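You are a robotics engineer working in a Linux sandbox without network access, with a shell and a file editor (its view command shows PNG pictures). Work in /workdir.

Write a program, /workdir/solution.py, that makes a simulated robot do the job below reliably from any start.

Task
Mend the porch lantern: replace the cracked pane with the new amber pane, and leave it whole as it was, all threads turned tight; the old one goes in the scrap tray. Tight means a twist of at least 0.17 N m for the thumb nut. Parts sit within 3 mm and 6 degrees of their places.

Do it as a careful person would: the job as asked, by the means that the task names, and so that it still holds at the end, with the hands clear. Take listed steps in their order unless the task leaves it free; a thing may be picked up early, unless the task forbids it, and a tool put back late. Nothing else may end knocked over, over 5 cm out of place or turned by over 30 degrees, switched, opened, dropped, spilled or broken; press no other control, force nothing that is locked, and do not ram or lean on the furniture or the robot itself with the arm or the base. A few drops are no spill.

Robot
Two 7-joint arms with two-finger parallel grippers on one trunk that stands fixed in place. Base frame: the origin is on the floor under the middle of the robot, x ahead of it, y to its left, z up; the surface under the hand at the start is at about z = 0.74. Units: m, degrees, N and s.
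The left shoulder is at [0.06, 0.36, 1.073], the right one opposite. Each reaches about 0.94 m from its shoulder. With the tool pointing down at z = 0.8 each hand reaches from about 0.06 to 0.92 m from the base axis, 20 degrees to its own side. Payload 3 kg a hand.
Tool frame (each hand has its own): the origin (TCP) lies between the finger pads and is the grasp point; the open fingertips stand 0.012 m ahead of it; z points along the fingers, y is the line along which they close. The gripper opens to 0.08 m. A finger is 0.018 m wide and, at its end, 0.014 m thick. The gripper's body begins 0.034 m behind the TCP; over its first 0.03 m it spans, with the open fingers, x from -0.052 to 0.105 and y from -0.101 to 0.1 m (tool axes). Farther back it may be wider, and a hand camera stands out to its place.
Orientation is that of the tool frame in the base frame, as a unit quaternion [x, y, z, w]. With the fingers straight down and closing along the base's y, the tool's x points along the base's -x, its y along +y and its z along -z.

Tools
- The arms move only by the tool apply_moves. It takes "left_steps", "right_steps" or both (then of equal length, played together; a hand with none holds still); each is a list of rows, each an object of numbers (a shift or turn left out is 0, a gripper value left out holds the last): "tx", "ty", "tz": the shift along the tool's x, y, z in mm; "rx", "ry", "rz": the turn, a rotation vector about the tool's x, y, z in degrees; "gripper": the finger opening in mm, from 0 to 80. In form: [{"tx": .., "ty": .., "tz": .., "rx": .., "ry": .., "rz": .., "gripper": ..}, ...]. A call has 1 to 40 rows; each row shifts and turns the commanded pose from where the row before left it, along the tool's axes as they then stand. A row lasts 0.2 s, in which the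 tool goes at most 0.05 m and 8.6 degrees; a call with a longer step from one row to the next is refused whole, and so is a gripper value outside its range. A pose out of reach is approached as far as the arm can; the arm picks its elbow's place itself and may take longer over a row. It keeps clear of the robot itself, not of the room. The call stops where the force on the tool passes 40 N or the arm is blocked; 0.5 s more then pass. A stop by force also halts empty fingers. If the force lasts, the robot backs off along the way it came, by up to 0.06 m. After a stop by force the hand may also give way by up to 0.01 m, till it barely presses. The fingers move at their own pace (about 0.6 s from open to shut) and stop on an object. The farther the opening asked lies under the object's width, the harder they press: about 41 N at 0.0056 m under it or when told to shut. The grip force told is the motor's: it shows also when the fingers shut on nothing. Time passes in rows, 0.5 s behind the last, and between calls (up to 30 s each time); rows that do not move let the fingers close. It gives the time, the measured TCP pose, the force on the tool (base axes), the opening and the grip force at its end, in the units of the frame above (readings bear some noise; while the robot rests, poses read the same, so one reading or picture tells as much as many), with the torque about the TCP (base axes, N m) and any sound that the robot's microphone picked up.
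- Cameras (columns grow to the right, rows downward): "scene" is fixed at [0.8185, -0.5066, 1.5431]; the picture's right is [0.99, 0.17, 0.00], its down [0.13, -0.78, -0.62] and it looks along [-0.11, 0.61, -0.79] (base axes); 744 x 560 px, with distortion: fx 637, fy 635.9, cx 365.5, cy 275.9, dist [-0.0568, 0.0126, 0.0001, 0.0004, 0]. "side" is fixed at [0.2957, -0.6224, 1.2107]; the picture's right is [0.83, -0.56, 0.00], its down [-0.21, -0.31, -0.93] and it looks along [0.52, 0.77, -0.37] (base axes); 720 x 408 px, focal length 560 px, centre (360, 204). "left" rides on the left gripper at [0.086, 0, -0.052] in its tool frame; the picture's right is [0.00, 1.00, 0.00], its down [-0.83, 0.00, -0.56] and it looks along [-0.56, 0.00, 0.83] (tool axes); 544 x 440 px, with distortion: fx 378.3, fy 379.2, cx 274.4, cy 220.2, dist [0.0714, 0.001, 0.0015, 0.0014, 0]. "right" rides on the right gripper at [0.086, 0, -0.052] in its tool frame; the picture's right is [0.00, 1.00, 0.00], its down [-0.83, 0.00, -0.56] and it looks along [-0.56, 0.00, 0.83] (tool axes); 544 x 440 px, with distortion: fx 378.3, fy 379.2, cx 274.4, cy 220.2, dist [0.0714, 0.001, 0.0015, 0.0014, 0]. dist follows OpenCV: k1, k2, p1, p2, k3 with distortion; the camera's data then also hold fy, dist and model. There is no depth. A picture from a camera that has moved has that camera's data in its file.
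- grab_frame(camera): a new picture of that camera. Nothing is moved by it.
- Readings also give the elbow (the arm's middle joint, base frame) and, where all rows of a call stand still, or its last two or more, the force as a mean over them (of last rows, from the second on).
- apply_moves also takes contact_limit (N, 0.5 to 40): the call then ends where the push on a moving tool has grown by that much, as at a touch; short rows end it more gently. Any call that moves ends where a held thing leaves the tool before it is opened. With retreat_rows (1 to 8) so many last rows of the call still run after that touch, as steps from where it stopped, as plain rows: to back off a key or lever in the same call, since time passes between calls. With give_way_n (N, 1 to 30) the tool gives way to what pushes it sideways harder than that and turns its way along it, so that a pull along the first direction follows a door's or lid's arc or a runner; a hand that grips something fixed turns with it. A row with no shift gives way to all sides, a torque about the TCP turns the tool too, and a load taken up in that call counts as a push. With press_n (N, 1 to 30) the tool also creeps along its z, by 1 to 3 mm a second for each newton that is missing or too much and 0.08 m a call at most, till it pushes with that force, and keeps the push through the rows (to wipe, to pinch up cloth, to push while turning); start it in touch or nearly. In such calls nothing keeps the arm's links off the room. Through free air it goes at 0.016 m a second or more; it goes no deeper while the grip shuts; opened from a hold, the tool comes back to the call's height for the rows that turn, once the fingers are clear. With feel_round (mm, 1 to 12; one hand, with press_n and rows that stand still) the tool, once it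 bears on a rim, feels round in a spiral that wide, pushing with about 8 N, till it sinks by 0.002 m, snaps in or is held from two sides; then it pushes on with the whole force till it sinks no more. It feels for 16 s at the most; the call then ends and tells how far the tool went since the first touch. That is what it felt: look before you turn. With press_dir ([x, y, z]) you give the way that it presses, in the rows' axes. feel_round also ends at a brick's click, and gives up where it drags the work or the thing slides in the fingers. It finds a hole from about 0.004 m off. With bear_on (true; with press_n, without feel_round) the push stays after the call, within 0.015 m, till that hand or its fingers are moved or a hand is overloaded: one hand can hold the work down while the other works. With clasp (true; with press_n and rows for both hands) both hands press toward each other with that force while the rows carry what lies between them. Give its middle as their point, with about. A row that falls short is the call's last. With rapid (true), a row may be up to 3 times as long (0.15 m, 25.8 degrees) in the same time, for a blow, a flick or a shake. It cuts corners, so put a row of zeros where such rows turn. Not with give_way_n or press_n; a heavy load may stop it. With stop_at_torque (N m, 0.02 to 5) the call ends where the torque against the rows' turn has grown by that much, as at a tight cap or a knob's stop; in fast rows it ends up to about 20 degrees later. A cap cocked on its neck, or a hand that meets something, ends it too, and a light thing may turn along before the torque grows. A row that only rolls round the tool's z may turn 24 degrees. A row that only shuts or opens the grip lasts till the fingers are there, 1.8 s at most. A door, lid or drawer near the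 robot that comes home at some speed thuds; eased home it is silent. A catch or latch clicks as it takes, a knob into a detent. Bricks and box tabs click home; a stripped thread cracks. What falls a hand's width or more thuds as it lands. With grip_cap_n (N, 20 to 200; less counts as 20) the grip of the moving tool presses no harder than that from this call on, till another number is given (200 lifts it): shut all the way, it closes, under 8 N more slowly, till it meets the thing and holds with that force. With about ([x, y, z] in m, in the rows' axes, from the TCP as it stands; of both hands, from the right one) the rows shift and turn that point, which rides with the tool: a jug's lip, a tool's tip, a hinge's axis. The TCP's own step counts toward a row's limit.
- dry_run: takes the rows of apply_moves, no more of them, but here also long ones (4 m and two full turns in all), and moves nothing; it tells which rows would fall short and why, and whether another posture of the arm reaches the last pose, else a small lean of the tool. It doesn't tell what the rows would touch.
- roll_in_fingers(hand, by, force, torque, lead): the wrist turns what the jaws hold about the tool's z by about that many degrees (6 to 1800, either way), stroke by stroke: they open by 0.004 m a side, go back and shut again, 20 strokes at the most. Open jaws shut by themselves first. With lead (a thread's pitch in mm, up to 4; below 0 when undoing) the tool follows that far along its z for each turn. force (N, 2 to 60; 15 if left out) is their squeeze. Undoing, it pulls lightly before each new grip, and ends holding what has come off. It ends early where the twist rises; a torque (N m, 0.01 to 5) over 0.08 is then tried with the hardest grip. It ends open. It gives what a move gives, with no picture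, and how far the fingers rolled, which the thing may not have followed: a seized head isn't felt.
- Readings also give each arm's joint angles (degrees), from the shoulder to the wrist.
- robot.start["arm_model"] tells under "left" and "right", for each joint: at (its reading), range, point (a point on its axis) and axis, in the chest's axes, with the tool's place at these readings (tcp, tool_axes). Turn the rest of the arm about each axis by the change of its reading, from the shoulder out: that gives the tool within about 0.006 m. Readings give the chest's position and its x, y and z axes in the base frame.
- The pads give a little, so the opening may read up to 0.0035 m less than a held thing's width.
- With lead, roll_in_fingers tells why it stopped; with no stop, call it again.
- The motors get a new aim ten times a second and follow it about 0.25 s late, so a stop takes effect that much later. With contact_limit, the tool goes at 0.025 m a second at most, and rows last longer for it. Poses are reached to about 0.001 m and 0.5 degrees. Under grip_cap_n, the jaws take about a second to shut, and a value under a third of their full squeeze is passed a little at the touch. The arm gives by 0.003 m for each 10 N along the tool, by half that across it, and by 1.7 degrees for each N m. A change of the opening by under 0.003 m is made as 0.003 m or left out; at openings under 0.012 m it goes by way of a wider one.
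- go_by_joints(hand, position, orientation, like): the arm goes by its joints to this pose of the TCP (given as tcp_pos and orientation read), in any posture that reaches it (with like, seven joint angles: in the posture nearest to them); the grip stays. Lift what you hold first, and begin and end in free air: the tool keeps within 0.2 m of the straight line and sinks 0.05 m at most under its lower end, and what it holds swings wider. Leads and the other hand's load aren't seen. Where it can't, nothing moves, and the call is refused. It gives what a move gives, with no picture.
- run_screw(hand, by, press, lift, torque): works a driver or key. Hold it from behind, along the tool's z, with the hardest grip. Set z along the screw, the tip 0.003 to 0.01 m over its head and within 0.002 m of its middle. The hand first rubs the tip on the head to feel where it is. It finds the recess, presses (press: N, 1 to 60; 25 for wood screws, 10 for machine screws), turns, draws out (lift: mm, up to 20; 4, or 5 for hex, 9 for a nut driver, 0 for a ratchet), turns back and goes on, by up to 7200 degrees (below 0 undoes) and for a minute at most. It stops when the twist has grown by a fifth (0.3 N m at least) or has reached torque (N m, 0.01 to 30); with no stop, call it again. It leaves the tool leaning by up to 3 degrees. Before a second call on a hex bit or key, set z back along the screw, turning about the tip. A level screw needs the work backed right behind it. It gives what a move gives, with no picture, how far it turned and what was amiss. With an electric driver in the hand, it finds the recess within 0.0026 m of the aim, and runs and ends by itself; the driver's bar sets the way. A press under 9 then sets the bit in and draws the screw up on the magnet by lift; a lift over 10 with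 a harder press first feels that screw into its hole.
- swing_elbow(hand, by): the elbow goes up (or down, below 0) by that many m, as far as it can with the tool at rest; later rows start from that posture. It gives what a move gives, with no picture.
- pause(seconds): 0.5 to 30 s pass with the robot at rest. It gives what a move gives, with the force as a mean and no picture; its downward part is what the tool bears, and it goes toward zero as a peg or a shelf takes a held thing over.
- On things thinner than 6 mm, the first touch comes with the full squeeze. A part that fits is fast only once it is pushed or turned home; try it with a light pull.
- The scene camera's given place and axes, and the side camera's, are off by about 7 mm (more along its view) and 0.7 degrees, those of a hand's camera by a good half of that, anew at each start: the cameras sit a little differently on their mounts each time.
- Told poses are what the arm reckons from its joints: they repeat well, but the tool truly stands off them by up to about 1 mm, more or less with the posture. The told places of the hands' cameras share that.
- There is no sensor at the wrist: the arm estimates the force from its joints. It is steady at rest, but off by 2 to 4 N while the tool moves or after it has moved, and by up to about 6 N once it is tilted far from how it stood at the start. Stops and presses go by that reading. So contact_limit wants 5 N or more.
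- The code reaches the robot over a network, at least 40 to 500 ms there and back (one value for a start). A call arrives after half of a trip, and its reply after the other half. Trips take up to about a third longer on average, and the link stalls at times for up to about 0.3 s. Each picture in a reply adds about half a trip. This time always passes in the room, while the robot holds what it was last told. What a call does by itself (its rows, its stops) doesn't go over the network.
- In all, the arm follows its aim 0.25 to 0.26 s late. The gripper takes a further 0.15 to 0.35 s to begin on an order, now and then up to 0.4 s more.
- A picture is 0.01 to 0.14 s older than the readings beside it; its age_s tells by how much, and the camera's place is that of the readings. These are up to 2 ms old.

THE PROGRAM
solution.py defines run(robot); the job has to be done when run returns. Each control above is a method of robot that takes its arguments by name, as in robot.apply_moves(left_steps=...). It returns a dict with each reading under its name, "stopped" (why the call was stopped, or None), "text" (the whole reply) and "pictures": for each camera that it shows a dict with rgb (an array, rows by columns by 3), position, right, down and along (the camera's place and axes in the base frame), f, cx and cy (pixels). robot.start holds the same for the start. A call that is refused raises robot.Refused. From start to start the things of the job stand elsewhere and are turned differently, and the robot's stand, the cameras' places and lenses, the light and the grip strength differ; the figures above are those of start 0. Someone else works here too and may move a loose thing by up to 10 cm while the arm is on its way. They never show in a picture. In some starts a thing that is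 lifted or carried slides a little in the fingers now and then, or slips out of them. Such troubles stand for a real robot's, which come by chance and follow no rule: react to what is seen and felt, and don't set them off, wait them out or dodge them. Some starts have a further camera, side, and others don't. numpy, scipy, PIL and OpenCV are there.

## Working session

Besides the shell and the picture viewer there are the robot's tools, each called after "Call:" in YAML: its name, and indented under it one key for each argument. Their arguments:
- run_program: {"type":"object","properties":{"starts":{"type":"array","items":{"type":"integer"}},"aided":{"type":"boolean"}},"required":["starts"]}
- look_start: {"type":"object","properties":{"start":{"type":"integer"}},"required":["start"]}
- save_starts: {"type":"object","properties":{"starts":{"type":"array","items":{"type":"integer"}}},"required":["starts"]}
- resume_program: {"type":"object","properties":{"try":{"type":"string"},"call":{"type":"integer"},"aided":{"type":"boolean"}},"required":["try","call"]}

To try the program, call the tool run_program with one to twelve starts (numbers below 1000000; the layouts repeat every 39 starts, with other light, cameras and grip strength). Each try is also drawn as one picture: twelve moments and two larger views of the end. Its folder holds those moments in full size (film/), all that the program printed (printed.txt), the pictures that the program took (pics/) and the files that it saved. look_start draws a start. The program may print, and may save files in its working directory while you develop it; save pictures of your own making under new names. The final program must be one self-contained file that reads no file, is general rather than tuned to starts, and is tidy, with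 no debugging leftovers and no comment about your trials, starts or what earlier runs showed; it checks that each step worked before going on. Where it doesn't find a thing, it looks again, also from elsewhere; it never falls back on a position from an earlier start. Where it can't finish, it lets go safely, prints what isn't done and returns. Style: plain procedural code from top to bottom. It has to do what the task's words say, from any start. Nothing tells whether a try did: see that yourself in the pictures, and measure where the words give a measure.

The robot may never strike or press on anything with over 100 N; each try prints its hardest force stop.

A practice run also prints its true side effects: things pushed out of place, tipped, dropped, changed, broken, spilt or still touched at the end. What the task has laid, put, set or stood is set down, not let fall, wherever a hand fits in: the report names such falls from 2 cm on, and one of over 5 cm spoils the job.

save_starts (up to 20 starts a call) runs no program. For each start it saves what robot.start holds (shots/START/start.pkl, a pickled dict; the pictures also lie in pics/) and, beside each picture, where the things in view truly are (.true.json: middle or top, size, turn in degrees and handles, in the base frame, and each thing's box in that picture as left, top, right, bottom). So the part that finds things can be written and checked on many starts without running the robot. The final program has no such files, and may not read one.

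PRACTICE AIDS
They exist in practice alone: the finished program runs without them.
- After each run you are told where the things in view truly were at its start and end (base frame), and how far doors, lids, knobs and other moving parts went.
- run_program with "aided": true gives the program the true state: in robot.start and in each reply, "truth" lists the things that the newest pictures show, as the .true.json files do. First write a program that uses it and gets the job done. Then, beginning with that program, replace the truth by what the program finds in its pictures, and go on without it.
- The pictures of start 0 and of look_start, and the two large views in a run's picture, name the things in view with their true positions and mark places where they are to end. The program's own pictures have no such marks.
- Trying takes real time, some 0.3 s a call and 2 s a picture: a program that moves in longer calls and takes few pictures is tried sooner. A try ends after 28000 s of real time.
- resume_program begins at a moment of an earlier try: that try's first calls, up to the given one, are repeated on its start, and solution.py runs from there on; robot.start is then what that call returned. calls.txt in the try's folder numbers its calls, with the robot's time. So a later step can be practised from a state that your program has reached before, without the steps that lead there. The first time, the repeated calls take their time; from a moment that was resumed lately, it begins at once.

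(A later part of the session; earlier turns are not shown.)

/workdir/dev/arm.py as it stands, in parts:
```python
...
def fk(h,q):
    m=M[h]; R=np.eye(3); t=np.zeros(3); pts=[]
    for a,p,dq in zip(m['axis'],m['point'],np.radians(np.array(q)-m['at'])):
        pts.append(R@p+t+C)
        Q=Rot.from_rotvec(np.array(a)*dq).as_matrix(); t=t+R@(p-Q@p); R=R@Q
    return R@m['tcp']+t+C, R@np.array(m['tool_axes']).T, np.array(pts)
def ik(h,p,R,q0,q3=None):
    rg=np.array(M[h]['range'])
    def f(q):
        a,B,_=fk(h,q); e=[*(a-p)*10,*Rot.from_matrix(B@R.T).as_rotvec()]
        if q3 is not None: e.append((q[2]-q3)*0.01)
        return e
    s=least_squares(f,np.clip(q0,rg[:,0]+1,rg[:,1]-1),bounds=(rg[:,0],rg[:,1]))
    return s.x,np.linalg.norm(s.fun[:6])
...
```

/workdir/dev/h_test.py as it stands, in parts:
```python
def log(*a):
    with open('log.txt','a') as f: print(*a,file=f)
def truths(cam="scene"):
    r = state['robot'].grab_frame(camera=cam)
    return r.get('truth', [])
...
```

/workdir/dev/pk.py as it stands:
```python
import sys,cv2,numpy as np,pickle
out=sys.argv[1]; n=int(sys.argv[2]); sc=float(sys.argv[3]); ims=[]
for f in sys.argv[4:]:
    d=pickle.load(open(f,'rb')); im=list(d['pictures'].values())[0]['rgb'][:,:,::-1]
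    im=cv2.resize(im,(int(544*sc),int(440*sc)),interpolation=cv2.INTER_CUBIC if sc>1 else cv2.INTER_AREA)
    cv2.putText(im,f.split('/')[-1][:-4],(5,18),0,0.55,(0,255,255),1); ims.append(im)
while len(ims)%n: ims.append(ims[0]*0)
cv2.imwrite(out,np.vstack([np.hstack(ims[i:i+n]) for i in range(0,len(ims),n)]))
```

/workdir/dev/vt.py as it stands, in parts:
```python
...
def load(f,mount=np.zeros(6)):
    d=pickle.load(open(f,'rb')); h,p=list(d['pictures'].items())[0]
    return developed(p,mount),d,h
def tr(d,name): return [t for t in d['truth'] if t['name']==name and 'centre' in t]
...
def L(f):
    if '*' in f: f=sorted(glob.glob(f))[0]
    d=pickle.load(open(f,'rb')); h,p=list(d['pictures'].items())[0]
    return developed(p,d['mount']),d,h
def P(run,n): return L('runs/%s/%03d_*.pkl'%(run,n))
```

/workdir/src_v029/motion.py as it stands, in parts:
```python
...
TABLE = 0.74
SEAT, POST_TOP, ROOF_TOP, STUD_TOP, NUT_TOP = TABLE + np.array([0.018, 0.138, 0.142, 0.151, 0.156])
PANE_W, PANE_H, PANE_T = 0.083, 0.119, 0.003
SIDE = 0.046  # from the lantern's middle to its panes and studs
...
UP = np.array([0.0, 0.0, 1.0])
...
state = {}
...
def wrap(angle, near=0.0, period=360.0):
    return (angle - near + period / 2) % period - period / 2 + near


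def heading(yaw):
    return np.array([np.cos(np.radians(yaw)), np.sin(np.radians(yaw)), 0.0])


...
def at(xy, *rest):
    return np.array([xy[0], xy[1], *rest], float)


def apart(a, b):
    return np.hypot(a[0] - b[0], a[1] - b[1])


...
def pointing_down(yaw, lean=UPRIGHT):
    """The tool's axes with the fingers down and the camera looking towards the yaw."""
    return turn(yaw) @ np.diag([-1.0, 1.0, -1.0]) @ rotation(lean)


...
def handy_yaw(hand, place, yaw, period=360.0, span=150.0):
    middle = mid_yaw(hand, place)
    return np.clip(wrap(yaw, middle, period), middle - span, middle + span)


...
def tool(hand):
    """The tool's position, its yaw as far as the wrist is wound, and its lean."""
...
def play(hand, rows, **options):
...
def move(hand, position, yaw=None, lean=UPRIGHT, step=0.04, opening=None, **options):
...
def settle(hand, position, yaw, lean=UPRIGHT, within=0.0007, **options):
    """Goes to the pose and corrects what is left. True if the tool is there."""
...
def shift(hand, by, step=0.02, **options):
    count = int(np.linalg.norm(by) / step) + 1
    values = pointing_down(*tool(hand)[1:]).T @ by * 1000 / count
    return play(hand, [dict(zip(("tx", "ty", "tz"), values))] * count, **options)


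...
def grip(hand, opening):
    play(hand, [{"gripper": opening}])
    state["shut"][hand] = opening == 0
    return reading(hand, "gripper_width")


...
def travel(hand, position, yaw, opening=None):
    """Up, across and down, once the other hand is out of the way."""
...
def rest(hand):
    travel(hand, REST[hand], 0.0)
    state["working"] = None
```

```bash
cd /workdir && cat runs/031_start21/log.txt | cut -c1-170; cat > /tmp/t1.py <<'E'
exec(open('dev/vt.py').read())
for f in sorted(glob.glob('runs/031_start21/*.pkl')):
    v,d,h=L(f); print(f[-22:],[(np.round(t['centre'],3).tolist(),t['tilt']) for t in tr(d,'thumb nut')])
E
python /tmp/t1.py
```

```text
> fetch_nut t920
 see_nuts_on #1 ([0.5854 0.3296 0.7490])
 > centre_nut t921 [0.5854 0.3296 0.7490]
  see_nuts_on #2 ([0.5892 0.3314 0.7490])
  grasp ok t942 [0.5891 0.3316 0.7550] w0.0228
  see_nut #3 None q1.00
  > turn_nut_over t952 True
   free_place #4 [0.4689 0.4589]
    ! t968 l [0.4689 0.4595 0.8278] y103 w0.0 the held thing left the tool; the commanded pose is 
   set_down #4 False
 centre_nut #4 False
 see_nuts_on #5 ([0.4818 0.3138 0.7490],[0.4663 0.4584 0.7490])
 > centre_nut t976 [0.4663 0.4584 0.7490]
  see_nuts_on #6 ([0.4695 0.4617 0.7490])
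  grasp ok t996 [0.4690 0.4615 0.7547] w0.0222
  see_nut #7 None q0.96
  > turn_nut_over t1007 True
   free_place #8 [0.4669 0.4589]
    ! t1026 l [0.4673 0.4592 0.7552] y104 w0.0216 the force on the tool changed by as much as was aske
   set_down #8 True
   > roll_nut t1029 [0.4669 0.4589] 103.7 (0.006,0,0.0096)
   > roll_nut t1045 [0.4669 0.4589] 103.7 (-0.003,0,0.007)
    ! t1060 l [0.4662 0.4625 0.7574] y104 w0.0213 the force on the tool changed by as much as was aske
 centre_nut #8 False
 straighten l 7.2s [ 33  52 -61 135  89  92  12] [-23 -21   9 145   4  55  87] [ -0.   0. 265.] 
 see_nuts_on #9 ([0.4820 0.3138 0.7490],[0.4663 0.4597 0.7490])
 > centre_nut t1074 [0.4663 0.4597 0.7490]
  see_nuts_on #10 ([0.4655 0.4594 0.7490])
  grasp ok t1096 [0.4657 0.4590 0.7550] w0.0225
  see_nut #11 [0.4660 0.4599 0.7540 10.7] q0.35 T:nut d[-0.0, -0.1] z0.747 y126 t0
 centre_nut #11 True
 ! t1122 l [0.4667 0.4599 0.7547] y0 w0.0216 the force on the tool changed by as much as was aske
set_down #11 True
art21/001_find_nut.pkl [([0.482, 0.315, 0.747], 0), ([0.587, 0.33, 0.747], 180)]
02_grasp_loose_nut.pkl [([0.482, 0.315, 0.747], 0), ([0.587, 0.33, 0.747], 180)]
t21/003_centre_nut.pkl []
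t21/004_free_place.pkl [([0.482, 0.315, 0.747], 0), ([0.381, 0.435, 1.081], 180)]
art21/005_find_nut.pkl [([0.482, 0.315, 0.747], 0), ([0.468, 0.459, 0.747], 180)]
06_grasp_loose_nut.pkl [([0.482, 0.315, 0.747], 0), ([0.468, 0.459, 0.747], 180)]
t21/007_centre_nut.pkl []
t21/008_free_place.pkl [([0.482, 0.315, 0.747], 0), ([0.381, 0.434, 1.08], 180)]
art21/009_find_nut.pkl [([0.482, 0.315, 0.747], 0), ([0.466, 0.46, 0.747], 0)]
10_grasp_loose_nut.pkl [([0.482, 0.315, 0.747], 0), ([0.466, 0.46, 0.747], 0)]
t21/011_centre_nut.pkl [([0.482, 0.315, 0.747], 0), ([0.466, 0.46, 0.747], 0)]
```

```bash
cd /workdir && for r in 019_start17 019_start18 029_start17; do echo == $r; grep -B6 -A8 'left the tool' runs/$r/log.txt | cut -c1-140; done; cat > /tmp/t1.py <<'E'
exec(open('dev/vt.py').read())
for r in ('019_start17','019_start18','029_start17'):
    f=sorted(glob.glob('runs/%s/*.pkl'%r))[-1]
    v,d,h=L(f); print(f[-32:],[(t['name'],np.round(t['centre'],3).tolist(),t['tilt']) for t in d['truth'] if 'pane' in t['name'] and 'centre' in t])
E
python /tmp/t1.py; ls runs/02[1-8]*/*edge*.pkl; python dev/pk.py v/a.png 3 0.7 $(ls runs/02[1-8]*/*edge*.pkl | tail -5) $(ls runs/019_start18/*.pkl | tail -1)
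```

```text
== 019_start17
   see_pane_top #58 [0.7670 0.3315 0.8670 -4.2]
  see_new_pane #58 [0.7931 0.3297 0.8670 -4.2 -3.0] T:pane d[0.1, -3.3] z0.807 y-4 t3
  grasp ok t577 [0.7932 0.3308 0.8430] w0.0027
 take_new_pane #58 [-0.0000 0.0001 0.0950]
 held_pane #59 [-0.0002 0.0003 0.0950]
 > lower_into_slots t585 [-0.0002 0.0003 0.0950]
  ! t587 l [0.4141 0.0652 1.0157] y-87 w0.0 the held thing left the tool; the commanded pose is 
 lower_into_slots #59 False
 see_frame #60 [0.4592 0.0672 0.8780 3.0] q0.81 T:frame d[0.2, -0.8] z0.815 y-87 t0
 see_cracks #61 None
 see_pane_top #61 None
> withdraw t594
 straighten l 3.0s [ 10 -25  38 150  20  52  36] [ 47 -23   2 148   1  56  50] [ 0. -0. 39.] 
== 019_start18
   see_pane_top #57 [0.7361 0.2995 0.8670 -29.2]
  see_new_pane #57 [0.7729 0.2789 0.8670 -29.0 -3.3] T:pane d[-2.1, -3.1] z0.807 y-29 t3
  grasp ok t602 [0.7737 0.2805 0.8426] w0.0025
 take_new_pane #57 [0.0001 -0.0004 0.0945]
 held_pane #58 [-0.0016 -0.0005 0.0945]
 > lower_into_slots t611 [-0.0016 -0.0005 0.0945]
  ! t612 l [0.4063 0.0671 1.0174] y-89 w0.0 the held thing left the tool; the commanded pose is 
 lower_into_slots #58 False
 see_frame #59 [0.4564 0.0674 0.8780 1.1171] q0.78 T:frame d[-0.6, 0.4] z0.815 y-89 t0
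 see_cracks #60 None
 see_pane_top #60 None
> withdraw t621
 straighten l 3.0s [ 16 -25  32 152  17  50  36] [ 46 -25   2 149   1  56  48] [-0.  1. 41.] 
 straighten r 3.6s [ 27 -22 -51 125 -18  70 -15] [-29 -13   0 126   0  67 -30] [-0. -0.  0.] 
== 029_start17
 see_tray #51 [0.7093 -0.0896 0.7400 -0.4656] q0.53 T:tray d[1.3, 0.4] z0.752 y-90 t0
 see_frame #52 [0.4509 0.1017 0.8783 -175.4] q0.89 T:frame d[0.9, -0.3] z0.815 y95 t0
 see_cracks #53 0.1161
 straighten r 3.0s [  17   36   33   84  -20   66 -132] [  40   30    2   81   -1   70 -142] [ 0. -0. 43.] 
 see_frame #54 [0.4516 0.1012 0.8781 -175.4] q0.78 T:frame d[1.6, -0.8] z0.815 y95 t0
 grasp ok t572 [0.4978 0.1045 0.8587] w0.0027
 ! t579 r [0.6311 -0.0179 1.0405] y91 w0.0 the held thing left the tool; the commanded pose is 
 lies_in_tray #55 False
 see_frame #56 [0.4514 0.1018 0.8782 -175.4] q0.72 T:frame d[0.4, -0.2] z0.815 y95 t0
 see_cracks #57 None
> withdraw t594
 straighten l 3.4s [ 34 -36 -57 128 -31  76  -9] [-27 -17  -7 130  -2  67 -32] [ 0.  0. -0.] 
019_start17/061_inspect_pane.pkl [('amber pane', [0.294, 0.077, 0.741], 90), ('amber pane', [0.461, 0.022, 0.817], 0), ('amber pane', [0.505, 0.07, 0.817], 0), ('amber pane', [0.456, 0.113, 0.817], 0), ('cracked pane', [0.726, -0.092, 0.745], 90)]
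019_start18/060_inspect_pane.pkl [('amber pane', [0.402, 0.15, 0.781], 90), ('amber pane', [0.458, 0.021, 0.817], 0), ('amber pane', [0.503, 0.068, 0.817], 0), ('amber pane', [0.456, 0.113, 0.817], 0), ('cracked pane', [0.725, -0.14, 0.745], 90)]
029_start17/057_inspect_pane.pkl [('amber pane', [0.793, 0.333, 0.807], 3), ('amber pane', [0.448, 0.148, 0.817], 0), ('amber pane', [0.405, 0.098, 0.817], 0), ('amber pane', [0.455, 0.055, 0.817], 0), ('cracked pane', [0.67, 0.231, 0.741], 90), ('pane stand', [0.793, 0.336, 0.755], 0)]
runs/024_start17/000_edge.pkl
runs/024_start17/001_edge.pkl
runs/024_start17/002_edge.pkl
runs/024_start17/003_edge.pkl
runs/024_start17/004_edge.pkl
```

View /workdir/v/a.png

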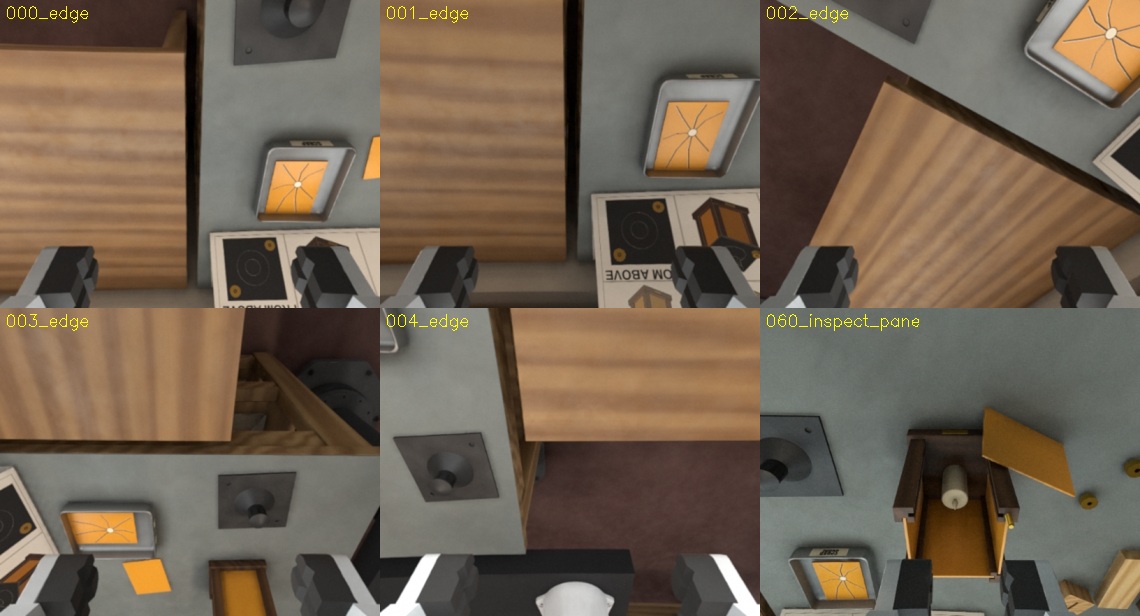

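```bash
cd /workdir && grep -n -B1 -A3 'scrap_old_pane\|take_roof_off' runs/029_start24/log.txt | head -30; cat > dev/t_drop.py <<'E'


import pickle
def run(robot):
    state.clear()
    r = robot.pause(seconds=0.5)
    state.update(robot=robot, now=r, mounts={}, shut={"left": False, "right": False}, working="right")
    rest("right"); rest("left")
    T = truths()
    fr = [t for t in T if t['name'] == 'lantern frame' and 'centre' in t][0]
    tray = np.array([t for t in T if t['name'] == 'scrap tray' and 'centre' in t][0]['centre'])
    C = np.array(fr['centre']); y0 = wrap(fr['yaw'], 0, 90)
    stand = tray + (-0.02, 0.4, 0)
    def report(tag):
        state['now'] = robot.pause(seconds=1.0)
        travel("right", np.array([C[0] + 0.12, C[1] - 0.03, 1.2]), 0, 60)
        d = robot.grab_frame(camera="right"); pickle.dump({**state['now'], **d, 'mount': None}, open('%03d_drop.pkl' % k, 'wb'))
        for t in d['truth']:
            if t['name'] in ('amber pane', 'cracked pane') and 'centre' in t and (abs(t['centre'][2] - 0.817) > 0.002 or t['tilt'] > 5) and t['centre'][2] != 0.807 and t['centre'] not in old:
                old.append(t['centre']); log(tag, np.round(np.array(t['centre']) - at(C, TABLE), 3), 'tilt', t['tilt'], 'yaw', round(t['yaw']), t.get('foot_top_z'))
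    old = []
    log('tray', np.round(tray - C, 3))
    for k, (side, (kind, f)) in enumerate(zip((0, 90, -90, 180), PLAN)):
        p = at(C + SIDE * heading(y0 + side), SEAT + PANE_H - 0.018); yaw = handy_yaw("right", p, y0 + side + 90, 180)
        travel("right", p + 0.05 * UP, yaw, 24); settle("right", p + 0.03 * UP, yaw); move("right", p, yaw, contact_limit=10); grip("right", 0)
        shift("right", (1.015 - p[2]) * UP, step=0.008)
        a = at(C + SIDE * heading(y0), 1.015); b = at(tray, TABLE + 0.165) if kind == 'old' else a
        if kind == 'new': a = at(C + (SIDE + 0.085) * heading(y0), 1.015)
        if kind == 'stand': a, b = at(stand, 0.91), at(C + (SIDE + 0.085) * heading(y0), 1.015)
        move("right", at(a, 1.015), 90 + y0, step=0.03); move("right", a, 90 + y0, step=0.03)
        n = int(np.linalg.norm(b - a) / 0.03) + 1
        v = pointing_down(*tool("right")[1:]).T @ (b - a) * 1000 / n
        rows = [dict(zip(("tx", "ty", "tz"), v)) for _ in range(n)] + [{} for _ in range(4)]
        rows[min(max(int(round(f * n)) - 1, 0), n + 3)]["gripper"] = 30
        play("right", rows); state['shut']['right'] = False
        report('%s %.2f' % (kind, f))
E
mk(){ cat src/motion.py dev/h_test.py dev/t_drop.py > solution.py; echo "PLAN = $1" >> solution.py; }; mk "[('old',0.1),('old',0.4),('old',0.7),('new',0.6)]"; for r in 029_start24 029_start2 029_start17 029_start21; do t=$(grep '^> scrap_old_pane' runs/$r/log.txt | sed 's/.* t//'); echo $r $t $(awk -v t=$t '$2<=t+0.6{l=$1} END{print l}' runs/$r/calls.txt); done
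```

```text
70- set_down #45 True
71:> take_roof_off t502
72- see_roof #46 [0.4409 -0.0554 0.8781 -176.3] q0.93 T:roof d[-0.1, -1.4] z0.905 y94 t0
73- free_place #47 [0.3608 -0.2390]
74- > park_roof t514
--
80-  see_roof #50 [0.3617 -0.2399 0.7400 -176.3] q0.78 T:roof d[-0.3, -1.9] z0.767 y94 t0
81:> scrap_old_pane t548
82- straighten r 4.0s [  2 -48  31 174  28  54   7] [ 24 -52   2 167   2  66  25] [ 1. -1. 80.] 
83- see_tray #51 [0.7077 -0.2911 0.7400 -0.5307] q0.56 T:tray d[-0.3, -1.1] z0.752 y-90 t0
84- see_frame #52 [0.4408 -0.0551 0.8781 -176.3] q0.88 T:frame d[-0.2, -1.1] z0.815 y94 t0
029_start24 548 272
029_start2 544 283
029_start17 543 269
029_start21 604 264
```

Call:
resume_program:
  try: "029_start24"
  call: 272
  aided: true

```text
start 24: the program crashed; ended at 559 s after 8 calls; force stops 0; side effects: lantern frame was pushed out of place; picture: runs/032_start24/film.png
truly, at the start (base frame, m): amber pane middle [0.793, 0.115, 0.807], turned 23.0 degrees; amber pane middle [0.678, -0.101, 0.817], turned 0.0 degrees; amber pane middle [0.678, -0.009, 0.817], turned -180.0 degrees; lantern roof middle [0.678, -0.055, 0.905], turned -90.0 degrees; thumb nut middle [0.632, -0.009, 0.889], turned -90.0 degrees; thumb nut middle [0.724, -0.101, 0.889], turned -90.0 degrees; cracked pane middle [0.632, -0.055, 0.817], turned -90.0 degrees; scrap tray top [0.708, -0.29, 0.744], turned -90.0 degrees; pine blank middle [0.698, 0.233, 0.749], turned 0.0 degrees; aluminum fence middle [0.698, 0.317, 0.766], turned 0.0 degrees; stop peg middle [0.658, 0.368, 0.767], turned -90.0 degrees; peg holder middle [0.698, 0.34, 0.75], turned -90.0 degrees; pane stand middle [0.792, 0.118, 0.755], turned 23.0 degrees; stop peg middle [0.738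, 0.368, 0.767], turned -90.0 degrees; lantern frame middle [0.678, -0.055, 0.815], turned -90.0 degrees; star knob middle [0.57, 0.445, 0.752], turned 90.0 degrees
truly, at the end (base frame, m): amber pane middle [0.793, 0.115, 0.807], turned 23.0 degrees; amber pane middle [0.438, -0.008, 0.817], turned -176.0 degrees; amber pane middle [0.395, -0.057, 0.817], turned -86.0 degrees; amber pane middle [0.445, -0.1, 0.817], turned 4.0 degrees; lantern roof middle [0.362, -0.238, 0.767], turned 94.0 degrees; thumb nut middle [0.434, 0.19, 0.747], turned -178.0 degrees; thumb nut middle [0.361, 0.174, 0.747], turned -178.0 degrees; cracked pane middle [0.488, -0.05, 0.817], turned 94.0 degrees; scrap tray top [0.708, -0.29, 0.744], turned -90.0 degrees; star knob middle [0.57, 0.445, 0.752], turned 90.0 degrees
Traceback (most recent call last):
  File "solution.py", line 248, in run
    fr = [t for t in T if t['name'] == 'lantern frame' and 'centre' in t][0]
         ~~~~~~~~~~~~~~~~~~~~~~~~~~~~~~~~~~~~~~~~~~~~~~~~~~~~~~~~~~~~~~~~^^^
IndexError: list index out of range
```

```bash
cd /workdir && python - <<'E'
p='dev/t_drop.py'; s=open(p).read()
s=s.replace('''    rest("right"); rest("left")
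    T = truths()
''','''    travel("right", np.array([0.45, -0.05, 1.2]), 0)
    T = truths("right") + truths()
''')
open(p,'w').write(s)
E
cat > dev/mkdrop.sh <<'E'
cat src/motion.py dev/h_test.py dev/t_drop.py > solution.py; echo "PLAN = $1" >> solution.py
E
sh dev/mkdrop.sh "[('old',0.1),('old',0.4),('old',0.7),('new',0.6)]"
```

```text
(no output)
```

Call:
resume_program:
  try: "029_start24"
  call: 272
  aided: true

```text
start 24: the program crashed; ended at 555 s after 6 calls; force stops 0; side effects: lantern frame was pushed out of place; picture: runs/033_start24/film.png
truly, at the start (base frame, m): amber pane middle [0.793, 0.115, 0.807], turned 23.0 degrees; amber pane middle [0.678, -0.101, 0.817], turned 0.0 degrees; amber pane middle [0.678, -0.009, 0.817], turned -180.0 degrees; lantern roof middle [0.678, -0.055, 0.905], turned -90.0 degrees; thumb nut middle [0.632, -0.009, 0.889], turned -90.0 degrees; thumb nut middle [0.724, -0.101, 0.889], turned -90.0 degrees; cracked pane middle [0.632, -0.055, 0.817], turned -90.0 degrees; scrap tray top [0.708, -0.29, 0.744], turned -90.0 degrees; pine blank middle [0.698, 0.233, 0.749], turned 0.0 degrees; aluminum fence middle [0.698, 0.317, 0.766], turned 0.0 degrees; stop peg middle [0.658, 0.368, 0.767], turned -90.0 degrees; peg holder middle [0.698, 0.34, 0.75], turned -90.0 degrees; pane stand middle [0.792, 0.118, 0.755], turned 23.0 degrees; stop peg middle [0.738, 0.368, 0.767], turned -90.0 degrees; lantern frame middle [0.678, -0.055, 0.815], turned -90.0 degrees; star knob middle [0.57, 0.445, 0.752], turned 90.0 degrees
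truly, at the end (base frame, m): amber pane middle [0.793, 0.115, 0.807], turned 23.0 degrees; amber pane middle [0.438, -0.008, 0.817], turned -176.0 degrees; amber pane middle [0.395, -0.057, 0.817], turned -86.0 degrees; amber pane middle [0.445, -0.1, 0.817], turned 4.0 degrees; lantern roof middle [0.362, -0.238, 0.767], turned 94.0 degrees; thumb nut middle [0.434, 0.19, 0.747], turned -178.0 degrees; thumb nut middle [0.361, 0.174, 0.747], turned -178.0 degrees; cracked pane middle [0.488, -0.05, 0.817], turned 94.0 degrees; scrap tray top [0.708, -0.29, 0.744], turned -90.0 degrees; star knob middle [0.57, 0.445, 0.752], turned 90.0 degrees; lantern frame middle [0.441, -0.054, 0.815], turned 94.0 degrees
Traceback (most recent call last):
  File "solution.py", line 249, in run
    tray = np.array([t for t in T if t['name'] == 'scrap tray' and 'centre' in t][0]['centre'])
                    ~~~~~~~~~~~~~~~~~~~~~~~~~~~~~~~~~~~~~~~~~~~~~~~~~~~~~~~~~~~~~^^^
IndexError: list index out of range
```

```bash
cd /workdir && cat runs/033*/log.txt; sh dev/mkdrop.sh "[('stand',0.2),('old',0.55),('old',0.25),('stand',0.7)]"
```

```text
cat: 'runs/033*/log.txt': No such file or directory
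```

Call:
resume_program:
  try: "029_start24"
  call: 272
  aided: true

```text
start 24: the program crashed; ended at 555 s after 6 calls; force stops 0; side effects: lantern frame was pushed out of place; picture: runs/034_start24/film.png
truly, at the start (base frame, m): amber pane middle [0.793, 0.115, 0.807], turned 23.0 degrees; amber pane middle [0.678, -0.101, 0.817], turned 0.0 degrees; amber pane middle [0.678, -0.009, 0.817], turned -180.0 degrees; lantern roof middle [0.678, -0.055, 0.905], turned -90.0 degrees; thumb nut middle [0.632, -0.009, 0.889], turned -90.0 degrees; thumb nut middle [0.724, -0.101, 0.889], turned -90.0 degrees; cracked pane middle [0.632, -0.055, 0.817], turned -90.0 degrees; scrap tray top [0.708, -0.29, 0.744], turned -90.0 degrees; pine blank middle [0.698, 0.233, 0.749], turned 0.0 degrees; aluminum fence middle [0.698, 0.317, 0.766], turned 0.0 degrees; stop peg middle [0.658, 0.368, 0.767], turned -90.0 degrees; peg holder middle [0.698, 0.34, 0.75], turned -90.0 degrees; pane stand middle [0.792, 0.118, 0.755], turned 23.0 degrees; stop peg middle [0.738, 0.368, 0.767], turned -90.0 degrees; lantern frame middle [0.678, -0.055, 0.815], turned -90.0 degrees; star knob middle [0.57, 0.445, 0.752], turned 90.0 degrees
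truly, at the end (base frame, m): amber pane middle [0.793, 0.115, 0.807], turned 23.0 degrees; amber pane middle [0.438, -0.008, 0.817], turned -176.0 degrees; amber pane middle [0.395, -0.057, 0.817], turned -86.0 degrees; amber pane middle [0.445, -0.1, 0.817], turned 4.0 degrees; lantern roof middle [0.362, -0.238, 0.767], turned 94.0 degrees; thumb nut middle [0.434, 0.19, 0.747], turned -178.0 degrees; thumb nut middle [0.361, 0.174, 0.747], turned -178.0 degrees; cracked pane middle [0.488, -0.05, 0.817], turned 94.0 degrees; scrap tray top [0.708, -0.29, 0.744], turned -90.0 degrees; star knob middle [0.57, 0.445, 0.752], turned 90.0 degrees; lantern frame middle [0.441, -0.054, 0.815], turned 94.0 degrees
Traceback (most recent call last):
  File "solution.py", line 249, in run
    tray = np.array([t for t in T if t['name'] == 'scrap tray' and 'centre' in t][0]['centre'])
                    ~~~~~~~~~~~~~~~~~~~~~~~~~~~~~~~~~~~~~~~~~~~~~~~~~~~~~~~~~~~~~^^^
IndexError: list index out of range
```

```bash
cd /workdir && cat runs/034*/log.txt; sh dev/mkdrop.sh "[('old',0.85),('stand',0.45),('old',0.0),('new',0.9)]"
```

```text
cat: 'runs/034*/log.txt': No such file or directory
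```

Call:
resume_program:
  try: "029_start24"
  call: 272
  aided: true

```text
start 24: the program crashed; ended at 555 s after 6 calls; force stops 0; side effects: lantern frame was pushed out of place; picture: runs/035_start24/film.png
truly, at the start (base frame, m): amber pane middle [0.793, 0.115, 0.807], turned 23.0 degrees; amber pane middle [0.678, -0.101, 0.817], turned 0.0 degrees; amber pane middle [0.678, -0.009, 0.817], turned -180.0 degrees; lantern roof middle [0.678, -0.055, 0.905], turned -90.0 degrees; thumb nut middle [0.632, -0.009, 0.889], turned -90.0 degrees; thumb nut middle [0.724, -0.101, 0.889], turned -90.0 degrees; cracked pane middle [0.632, -0.055, 0.817], turned -90.0 degrees; scrap tray top [0.708, -0.29, 0.744], turned -90.0 degrees; pine blank middle [0.698, 0.233, 0.749], turned 0.0 degrees; aluminum fence middle [0.698, 0.317, 0.766], turned 0.0 degrees; stop peg middle [0.658, 0.368, 0.767], turned -90.0 degrees; peg holder middle [0.698, 0.34, 0.75], turned -90.0 degrees; pane stand middle [0.792, 0.118, 0.755], turned 23.0 degrees; stop peg middle [0.738, 0.368, 0.767], turned -90.0 degrees; lantern frame middle [0.678, -0.055, 0.815], turned -90.0 degrees; star knob middle [0.57, 0.445, 0.752], turned 90.0 degrees
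truly, at the end (base frame, m): amber pane middle [0.793, 0.115, 0.807], turned 23.0 degrees; amber pane middle [0.438, -0.008, 0.817], turned -176.0 degrees; amber pane middle [0.395, -0.057, 0.817], turned -86.0 degrees; amber pane middle [0.445, -0.1, 0.817], turned 4.0 degrees; lantern roof middle [0.362, -0.238, 0.767], turned 94.0 degrees; thumb nut middle [0.434, 0.19, 0.747], turned -178.0 degrees; thumb nut middle [0.361, 0.174, 0.747], turned -178.0 degrees; cracked pane middle [0.488, -0.05, 0.817], turned 94.0 degrees; scrap tray top [0.708, -0.29, 0.744], turned -90.0 degrees; star knob middle [0.57, 0.445, 0.752], turned 90.0 degrees; lantern frame middle [0.441, -0.054, 0.815], turned 94.0 degrees
Traceback (most recent call last):
  File "solution.py", line 249, in run
    tray = np.array([t for t in T if t['name'] == 'scrap tray' and 'centre' in t][0]['centre'])
                    ~~~~~~~~~~~~~~~~~~~~~~~~~~~~~~~~~~~~~~~~~~~~~~~~~~~~~~~~~~~~~^^^
IndexError: list index out of range
```

```bash
cd /workdir && cat runs/035*/log.txt; python dev/pk.py v/a.png 4 0.62 runs/03[345]*/*drop.pkl
```

```text
cat: 'runs/035*/log.txt': No such file or directory
Traceback (most recent call last):
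  File "/workdir/dev/pk.py", line 4, in <module>
    d=pickle.load(open(f,'rb')); im=list(d['pictures'].values())[0]['rgb'][:,:,::-1]
                  ~~~~^^^^^^^^
FileNotFoundError: [Errno 2] No such file or directory: 'runs/03[345]*/*drop.pkl'
```

View /workdir/v/a.png

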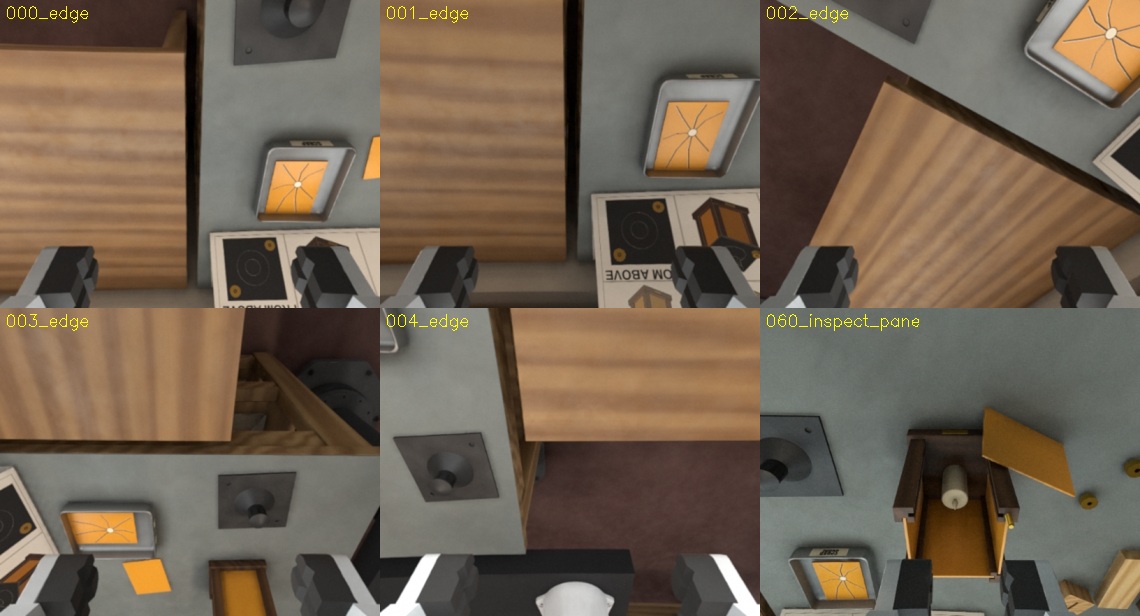

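```bash
cd /workdir && sed -i "s/    tray = np.array(\[t for t in T.*/    tray = np.array(fr['centre']) + (0.267, -0.236, 0)/" dev/t_drop.py && sh dev/mkdrop.sh "[('old',0.1),('old',0.4),('old',0.7),('new',0.6)]" && python - <<'E'
exec(open('dev/vt.py').read())
v,d,h=P('029_start24',51)
print([t for t in d['truth'] if 'tray' in t['name']])
E
```

```text
[{'name': 'scrap tray', 'top': [0.708, -0.29, 0.744], 'size': [0.124, 0.154], 'yaw': -90.0}, {'name': 'scrap tray', 'centre': [0.708, -0.29, 0.752], 'size': [0.13, 0.16, 0.025], 'yaw': -90.0, 'tilt': 0, 'foot_top_z': [0.74, 0.765]}]
```

Call:
resume_program:
  try: "029_start24"
  call: 272
  aided: true

```text
start 24: the program ran to its end; ended at 665 s after 64 calls; force stops 0; side effects: lantern frame was pushed out of place; lantern cracked was dropped, not set down; picture: runs/036_start24/film.png
truly, at the start (base frame, m): amber pane middle [0.793, 0.115, 0.807], turned 23.0 degrees; amber pane middle [0.678, -0.101, 0.817], turned 0.0 degrees; amber pane middle [0.678, -0.009, 0.817], turned -180.0 degrees; lantern roof middle [0.678, -0.055, 0.905], turned -90.0 degrees; thumb nut middle [0.632, -0.009, 0.889], turned -90.0 degrees; thumb nut middle [0.724, -0.101, 0.889], turned -90.0 degrees; cracked pane middle [0.632, -0.055, 0.817], turned -90.0 degrees; scrap tray top [0.708, -0.29, 0.744], turned -90.0 degrees; pine blank middle [0.698, 0.233, 0.749], turned 0.0 degrees; aluminum fence middle [0.698, 0.317, 0.766], turned 0.0 degrees; stop peg middle [0.658, 0.368, 0.767], turned -90.0 degrees; peg holder middle [0.698, 0.34, 0.75], turned -90.0 degrees; pane stand middle [0.792, 0.118, 0.755], turned 23.0 degrees; stop peg middle [0.738, 0.368, 0.767], turned -90.0 degrees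; lantern frame middle [0.678, -0.055, 0.815], turned -90.0 degrees; star knob middle [0.57, 0.445, 0.752], turned 90.0 degrees
truly, at the end (base frame, m): amber pane middle [0.793, 0.115, 0.807], turned 23.0 degrees; amber pane middle [0.595, -0.265, 0.755], turned 180.0 degrees; amber pane middle [0.505, -0.033, 0.798], turned -101.0 degrees; amber pane middle [0.753, -0.138, 0.741], turned 122.0 degrees; lantern roof middle [0.362, -0.238, 0.767], turned 94.0 degrees; thumb nut middle [0.434, 0.19, 0.747], turned -178.0 degrees; thumb nut middle [0.361, 0.174, 0.747], turned -178.0 degrees; cracked pane middle [0.585, -0.085, 0.741], turned 94.0 degrees; scrap tray top [0.708, -0.29, 0.744], turned -90.0 degrees; star knob middle [0.57, 0.445, 0.752], turned 90.0 degrees; lantern frame middle [0.441, -0.054, 0.815], turned 94.0 degrees
```

```bash
cd /workdir && cat runs/036*/log.txt; sh dev/mkdrop.sh "[('stand',0.2),('old',0.55),('old',0.25),('stand',0.7)]"
```

```text
tray [ 0.267 -0.236  0.   ]
old 0.10 [ 0.144 -0.031  0.001] tilt 90 yaw 94 [0.74, 0.743]
old 0.40 [ 0.154 -0.211  0.015] tilt 90 yaw 180 [0.74, 0.77]
old 0.70 [ 0.312 -0.084  0.001] tilt 90 yaw 122 [0.74, 0.743]
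new 0.60 [0.064 0.021 0.058] tilt 13 yaw -101 [0.74, 0.856]
```

Call:
resume_program:
  try: "029_start24"
  call: 272
  aided: true

```text
start 24: the program ran to its end; ended at 667 s after 61 calls; force stops 0; side effects: lantern frame was pushed out of place; lantern cracked was dropped, not set down; picture: runs/037_start24/film.png
truly, at the start (base frame, m): amber pane middle [0.793, 0.115, 0.807], turned 23.0 degrees; amber pane middle [0.678, -0.101, 0.817], turned 0.0 degrees; amber pane middle [0.678, -0.009, 0.817], turned -180.0 degrees; lantern roof middle [0.678, -0.055, 0.905], turned -90.0 degrees; thumb nut middle [0.632, -0.009, 0.889], turned -90.0 degrees; thumb nut middle [0.724, -0.101, 0.889], turned -90.0 degrees; cracked pane middle [0.632, -0.055, 0.817], turned -90.0 degrees; scrap tray top [0.708, -0.29, 0.744], turned -90.0 degrees; pine blank middle [0.698, 0.233, 0.749], turned 0.0 degrees; aluminum fence middle [0.698, 0.317, 0.766], turned 0.0 degrees; stop peg middle [0.658, 0.368, 0.767], turned -90.0 degrees; peg holder middle [0.698, 0.34, 0.75], turned -90.0 degrees; pane stand middle [0.792, 0.118, 0.755], turned 23.0 degrees; stop peg middle [0.738, 0.368, 0.767], turned -90.0 degrees; lantern frame middle [0.678, -0.055, 0.815], turned -90.0 degrees; star knob middle [0.57, 0.445, 0.752], turned 90.0 degrees
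truly, at the end (base frame, m): amber pane middle [0.793, 0.115, 0.807], turned 23.0 degrees; amber pane middle [0.688, -0.178, 0.741], turned -86.0 degrees; amber pane middle [0.538, -0.143, 0.753], turned -9.0 degrees; amber pane middle [0.629, -0.119, 0.743], turned 95.0 degrees; lantern roof middle [0.362, -0.238, 0.767], turned 94.0 degrees; thumb nut middle [0.434, 0.19, 0.747], turned -178.0 degrees; thumb nut middle [0.361, 0.174, 0.747], turned -178.0 degrees; cracked pane middle [0.581, 0.045, 0.741], turned 93.0 degrees; scrap tray top [0.708, -0.29, 0.744], turned -90.0 degrees; star knob middle [0.57, 0.445, 0.752], turned 90.0 degrees; lantern frame middle [0.441, -0.054, 0.815], turned 94.0 degrees
```

```bash
cd /workdir && cat runs/037*/log.txt; sh dev/mkdrop.sh "[('old',0.85),('stand',0.45),('old',0.0),('new',0.9)]"
```

```text
tray [ 0.267 -0.236  0.   ]
stand 0.20 [0.14  0.099 0.001] tilt 90 yaw 93 [0.74, 0.743]
old 0.55 [ 0.247 -0.124  0.001] tilt 90 yaw -86 [0.74, 0.743]
old 0.25 [ 0.189 -0.064  0.003] tilt 90 yaw 95 [0.74, 0.747]
stand 0.70 [ 0.097 -0.089  0.013] tilt 99 yaw -9 [0.74, 0.766]
stand 0.70 [ 0.188 -0.065  0.003] tilt 90 yaw 95 [0.74, 0.747]
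```

Call:
resume_program:
  try: "029_start24"
  call: 272
  aided: true

```text
start 24: the program ran to its end; ended at 660 s after 58 calls; force stops 0; side effects: lantern frame was pushed out of place; lantern cracked was dropped, not set down; picture: runs/038_start24/film.png
truly, at the start (base frame, m): amber pane middle [0.793, 0.115, 0.807], turned 23.0 degrees; amber pane middle [0.678, -0.101, 0.817], turned 0.0 degrees; amber pane middle [0.678, -0.009, 0.817], turned -180.0 degrees; lantern roof middle [0.678, -0.055, 0.905], turned -90.0 degrees; thumb nut middle [0.632, -0.009, 0.889], turned -90.0 degrees; thumb nut middle [0.724, -0.101, 0.889], turned -90.0 degrees; cracked pane middle [0.632, -0.055, 0.817], turned -90.0 degrees; scrap tray top [0.708, -0.29, 0.744], turned -90.0 degrees; pine blank middle [0.698, 0.233, 0.749], turned 0.0 degrees; aluminum fence middle [0.698, 0.317, 0.766], turned 0.0 degrees; stop peg middle [0.658, 0.368, 0.767], turned -90.0 degrees; peg holder middle [0.698, 0.34, 0.75], turned -90.0 degrees; pane stand middle [0.792, 0.118, 0.755], turned 23.0 degrees; stop peg middle [0.738, 0.368, 0.767], turned -90.0 degrees; lantern frame middle [0.678, -0.055, 0.815], turned -90.0 degrees; star knob middle [0.57, 0.445, 0.752], turned 90.0 degrees
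truly, at the end (base frame, m): amber pane middle [0.793, 0.115, 0.807], turned 23.0 degrees; amber pane middle [0.559, 0.023, 0.741], turned -85.0 degrees; amber pane middle [0.503, -0.049, 0.806], turned -176.0 degrees; amber pane middle [0.593, -0.089, 0.741], turned 94.0 degrees; lantern roof middle [0.362, -0.238, 0.767], turned 94.0 degrees; thumb nut middle [0.434, 0.19, 0.747], turned -178.0 degrees; thumb nut middle [0.361, 0.174, 0.747], turned -178.0 degrees; cracked pane middle [0.816, -0.433, 0.741], turned -128.0 degrees; scrap tray top [0.708, -0.29, 0.744], turned -90.0 degrees; star knob middle [0.57, 0.445, 0.752], turned 90.0 degrees; lantern frame middle [0.442, -0.054, 0.815], turned 94.0 degrees
```

```bash
cd /workdir && cat runs/038*/log.txt; python dev/pk.py v/a.png 4 0.62 runs/03[678]*/*drop.pkl
```

```text
tray [ 0.267 -0.236  0.   ]
old 0.85 [ 0.375 -0.379  0.001] tilt 90 yaw -128 [0.74, 0.743]
stand 0.45 [0.118 0.077 0.001] tilt 90 yaw -85 [0.74, 0.743]
old 0.00 [ 0.152 -0.035  0.001] tilt 90 yaw 94 [0.74, 0.743]
new 0.90 [0.062 0.005 0.066] tilt 38 yaw -176 [0.753, 0.858]
```

View /workdir/v/a.png

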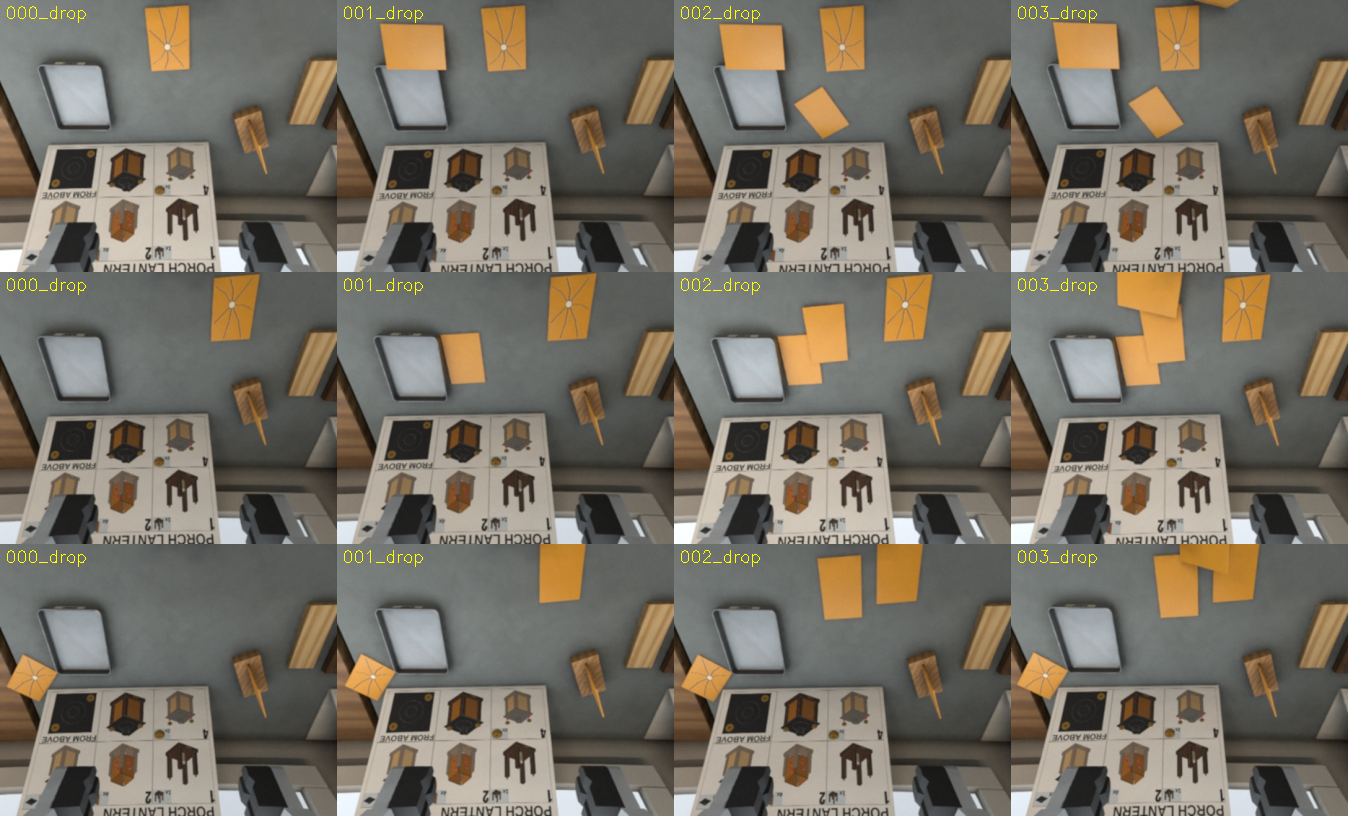

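```bash
cd /workdir && cat > /tmp/t2.py <<'E'
import sys; sys.path.insert(0,'dev')
from arm import *
exec(open('src/motion.py').read())
np.set_printoptions(precision=2,suppress=True,linewidth=200)
print(M['right']['range'])
rg=np.array(M['right']['range'])
def follow(h,q,p0,p1,a0,a1,yaw,n=12):
    for s in np.linspace(0,1,n):
        q,e=ik(h,p0+(p1-p0)*s,pointing_down(yaw,np.array([a0+(a1-a0)*s,0,0])),q)
    return q,e
for Lx,Ly in ((0.678,-0.055),(0.678,0.145),(0.778,-0.055),(0.778,0.145)):
    p=np.array([Lx-0.24,Ly-0.42,0.742])
    for yaw in (0,):
        q0,e=ik('right',p+(0,0,0.15),pointing_down(yaw),[0,0,0,130,0,45,0],0)
        for th in (-55,-70,-90):
            q,e=follow('right',q0,p+(0,0,0.15),p,0,th,yaw)
            P=fk('right',q)[2]
            print(Lx,Ly,th,np.round(q),round(e,3),'margin',np.round(np.minimum(q-rg[:,0],rg[:,1]-q).min()),'elbow',P[3],'wrist',P[5])
E
python /tmp/t2.py
```

```text
[[-164.0, 164.0], [-99.0, 99.0], [-164.0, 164.0], [6.0, 174.0], [-164.0, 164.0], [-33.0, 179.0], [-209.0, 119.0]]
0.678 -0.055 -55 [-61.  39.  25. 132.  34.  54. -66.] 0.0 margin 42.0 elbow [ 0.22 -0.57  1.27] wrist [ 0.4  -0.6   0.93]
0.678 -0.055 -70 [-42.  44.   4. 122.  47.  77. -77.] 0.0 margin 52.0 elbow [ 0.27 -0.54  1.24] wrist [ 0.42 -0.64  0.89]
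0.678 -0.055 -90 [-47.  56.   5. 110.  46.  97. -77.] 0.0 margin 43.0 elbow [ 0.28 -0.58  1.18] wrist [ 0.42 -0.68  0.83]
0.678 0.145 -55 [-10.  31.   4. 142.  78.  54. -80.] 0.0 margin 32.0 elbow [ 0.29 -0.39  1.3 ] wrist [ 0.42 -0.39  0.93]
0.678 0.145 -70 [ -9.  38.  -3. 136.  77.  73. -85.] 0.0 margin 38.0 elbow [ 0.32 -0.4   1.27] wrist [ 0.43 -0.44  0.9 ]
0.678 0.145 -90 [-23.  51.   4. 127.  70.  88. -87.] 0.0 margin 47.0 elbow [ 0.34 -0.47  1.21] wrist [ 0.43 -0.48  0.83]
0.778 -0.055 -55 [-48.  45.  20. 115.  38.  60. -60.] 0.0 margin 54.0 elbow [ 0.27 -0.55  1.24] wrist [ 0.49 -0.6   0.92]
0.778 -0.055 -70 [-52.  54.  21. 107.  38.  73. -62.] 0.0 margin 45.0 elbow [ 0.27 -0.58  1.2 ] wrist [ 0.5  -0.64  0.89]
0.778 -0.055 -90 [-48.  64.  14.  94.  47.  96. -65.] 0.0 margin 35.0 elbow [ 0.29 -0.59  1.14] wrist [ 0.5  -0.68  0.82]
0.778 0.145 -55 [-33.  42.  28. 127.  59.  43. -63.] 0.0 margin 47.0 elbow [ 0.3  -0.47  1.26] wrist [ 0.5  -0.4   0.93]
0.778 0.145 -70 [-35.  48.  25. 122.  60.  58. -69.] 0.0 margin 51.0 elbow [ 0.31 -0.5   1.23] wrist [ 0.51 -0.44  0.89]
0.778 0.145 -90 [-40.  60.  25. 113.  59.  76. -71.] 0.0 margin 39.0 elbow [ 0.32 -0.53  1.17] wrist [ 0.51 -0.48  0.83]
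```

```bash
cd /workdir && ls runs/029_start24 | grep -v pkl; cat > /tmp/t1.py <<'E'
exec(open('dev/vt.py').read())
import json,os,re
for r in sorted(glob.glob('runs/01[6-9]*')+glob.glob('runs/029*')):
    seen={}
    for f in sorted(glob.glob(r+'/*.pkl')):
        d=pickle.load(open(f,'rb'))
        for t in d.get('truth') or []:
            if t['name'] in('scrap tray','pane stand','lantern roof') and 'centre' in t:
                if t['name']=='lantern roof' and int(os.path.basename(f)[:3])>9: continue
                l=seen.setdefault(t['name'],[])
                if not l or apart(l[-1][1],t['centre'])>0.008: l.append((os.path.basename(f)[:3],t['centre'][:2]))
    L0=seen['lantern roof'][0][1]
    print(r[5:],L0,{k.split()[1]:[(n,np.round(np.array(p)-L0,3).tolist()) for n,p in v] for k,v in seen.items() if len(v)>1 or k=='scrap tray' and apart(np.array(v[0][1])-L0,(0.03,-0.235))>0.005})
E
python /tmp/t1.py
```

```text
calls.txt
film
film.png
log.txt
pics
printed.txt
solution.py
016_start0 [0.728, 0.045] {'tray': [('001', [0.04, -0.146])]}
016_start1 [0.678, 0.045] {'tray': [('001', [0.03, -0.235]), ('115', [0.047, -0.235])]}
016_start2 [0.778, -0.055] {}
016_start3 [0.678, 0.045] {}
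017_start1 [0.678, 0.045] {}
017_start2 [0.778, -0.055] {}
017_start3 [0.678, 0.045] {}
017_start4 [0.728, 0.045] {}
017_start5 [0.678, 0.045] {}
017_start6 [0.778, 0.095] {}
017_start7 [0.678, 0.045] {}
017_start8 [0.678, -0.005] {}
018_start10 [0.778, 0.095] {}
018_start11 [0.678, 0.045] {}
018_start12 [0.728, -0.055] {}
018_start13 [0.728, 0.045] {}
018_start14 [0.678, 0.045] {}
018_start15 [0.678, 0.045] {}
018_start16 [0.678, 0.045] {}
018_start9 [0.678, 0.045] {}
019_start12 [0.728, -0.055] {}
019_start16 [0.678, 0.045] {}
019_start17 [0.678, 0.145] {}
019_start18 [0.678, 0.095] {}
019_start19 [0.678, 0.145] {}
019_start20 [0.678, -0.005] {}
019_start21 [0.728, 0.095] {}
019_start22 [0.678, 0.095] {}
029_start17 [0.678, 0.145] {}
029_start2 [0.778, -0.055] {}
029_start21 [0.728, 0.095] {}
029_start24 [0.678, -0.055] {}
```

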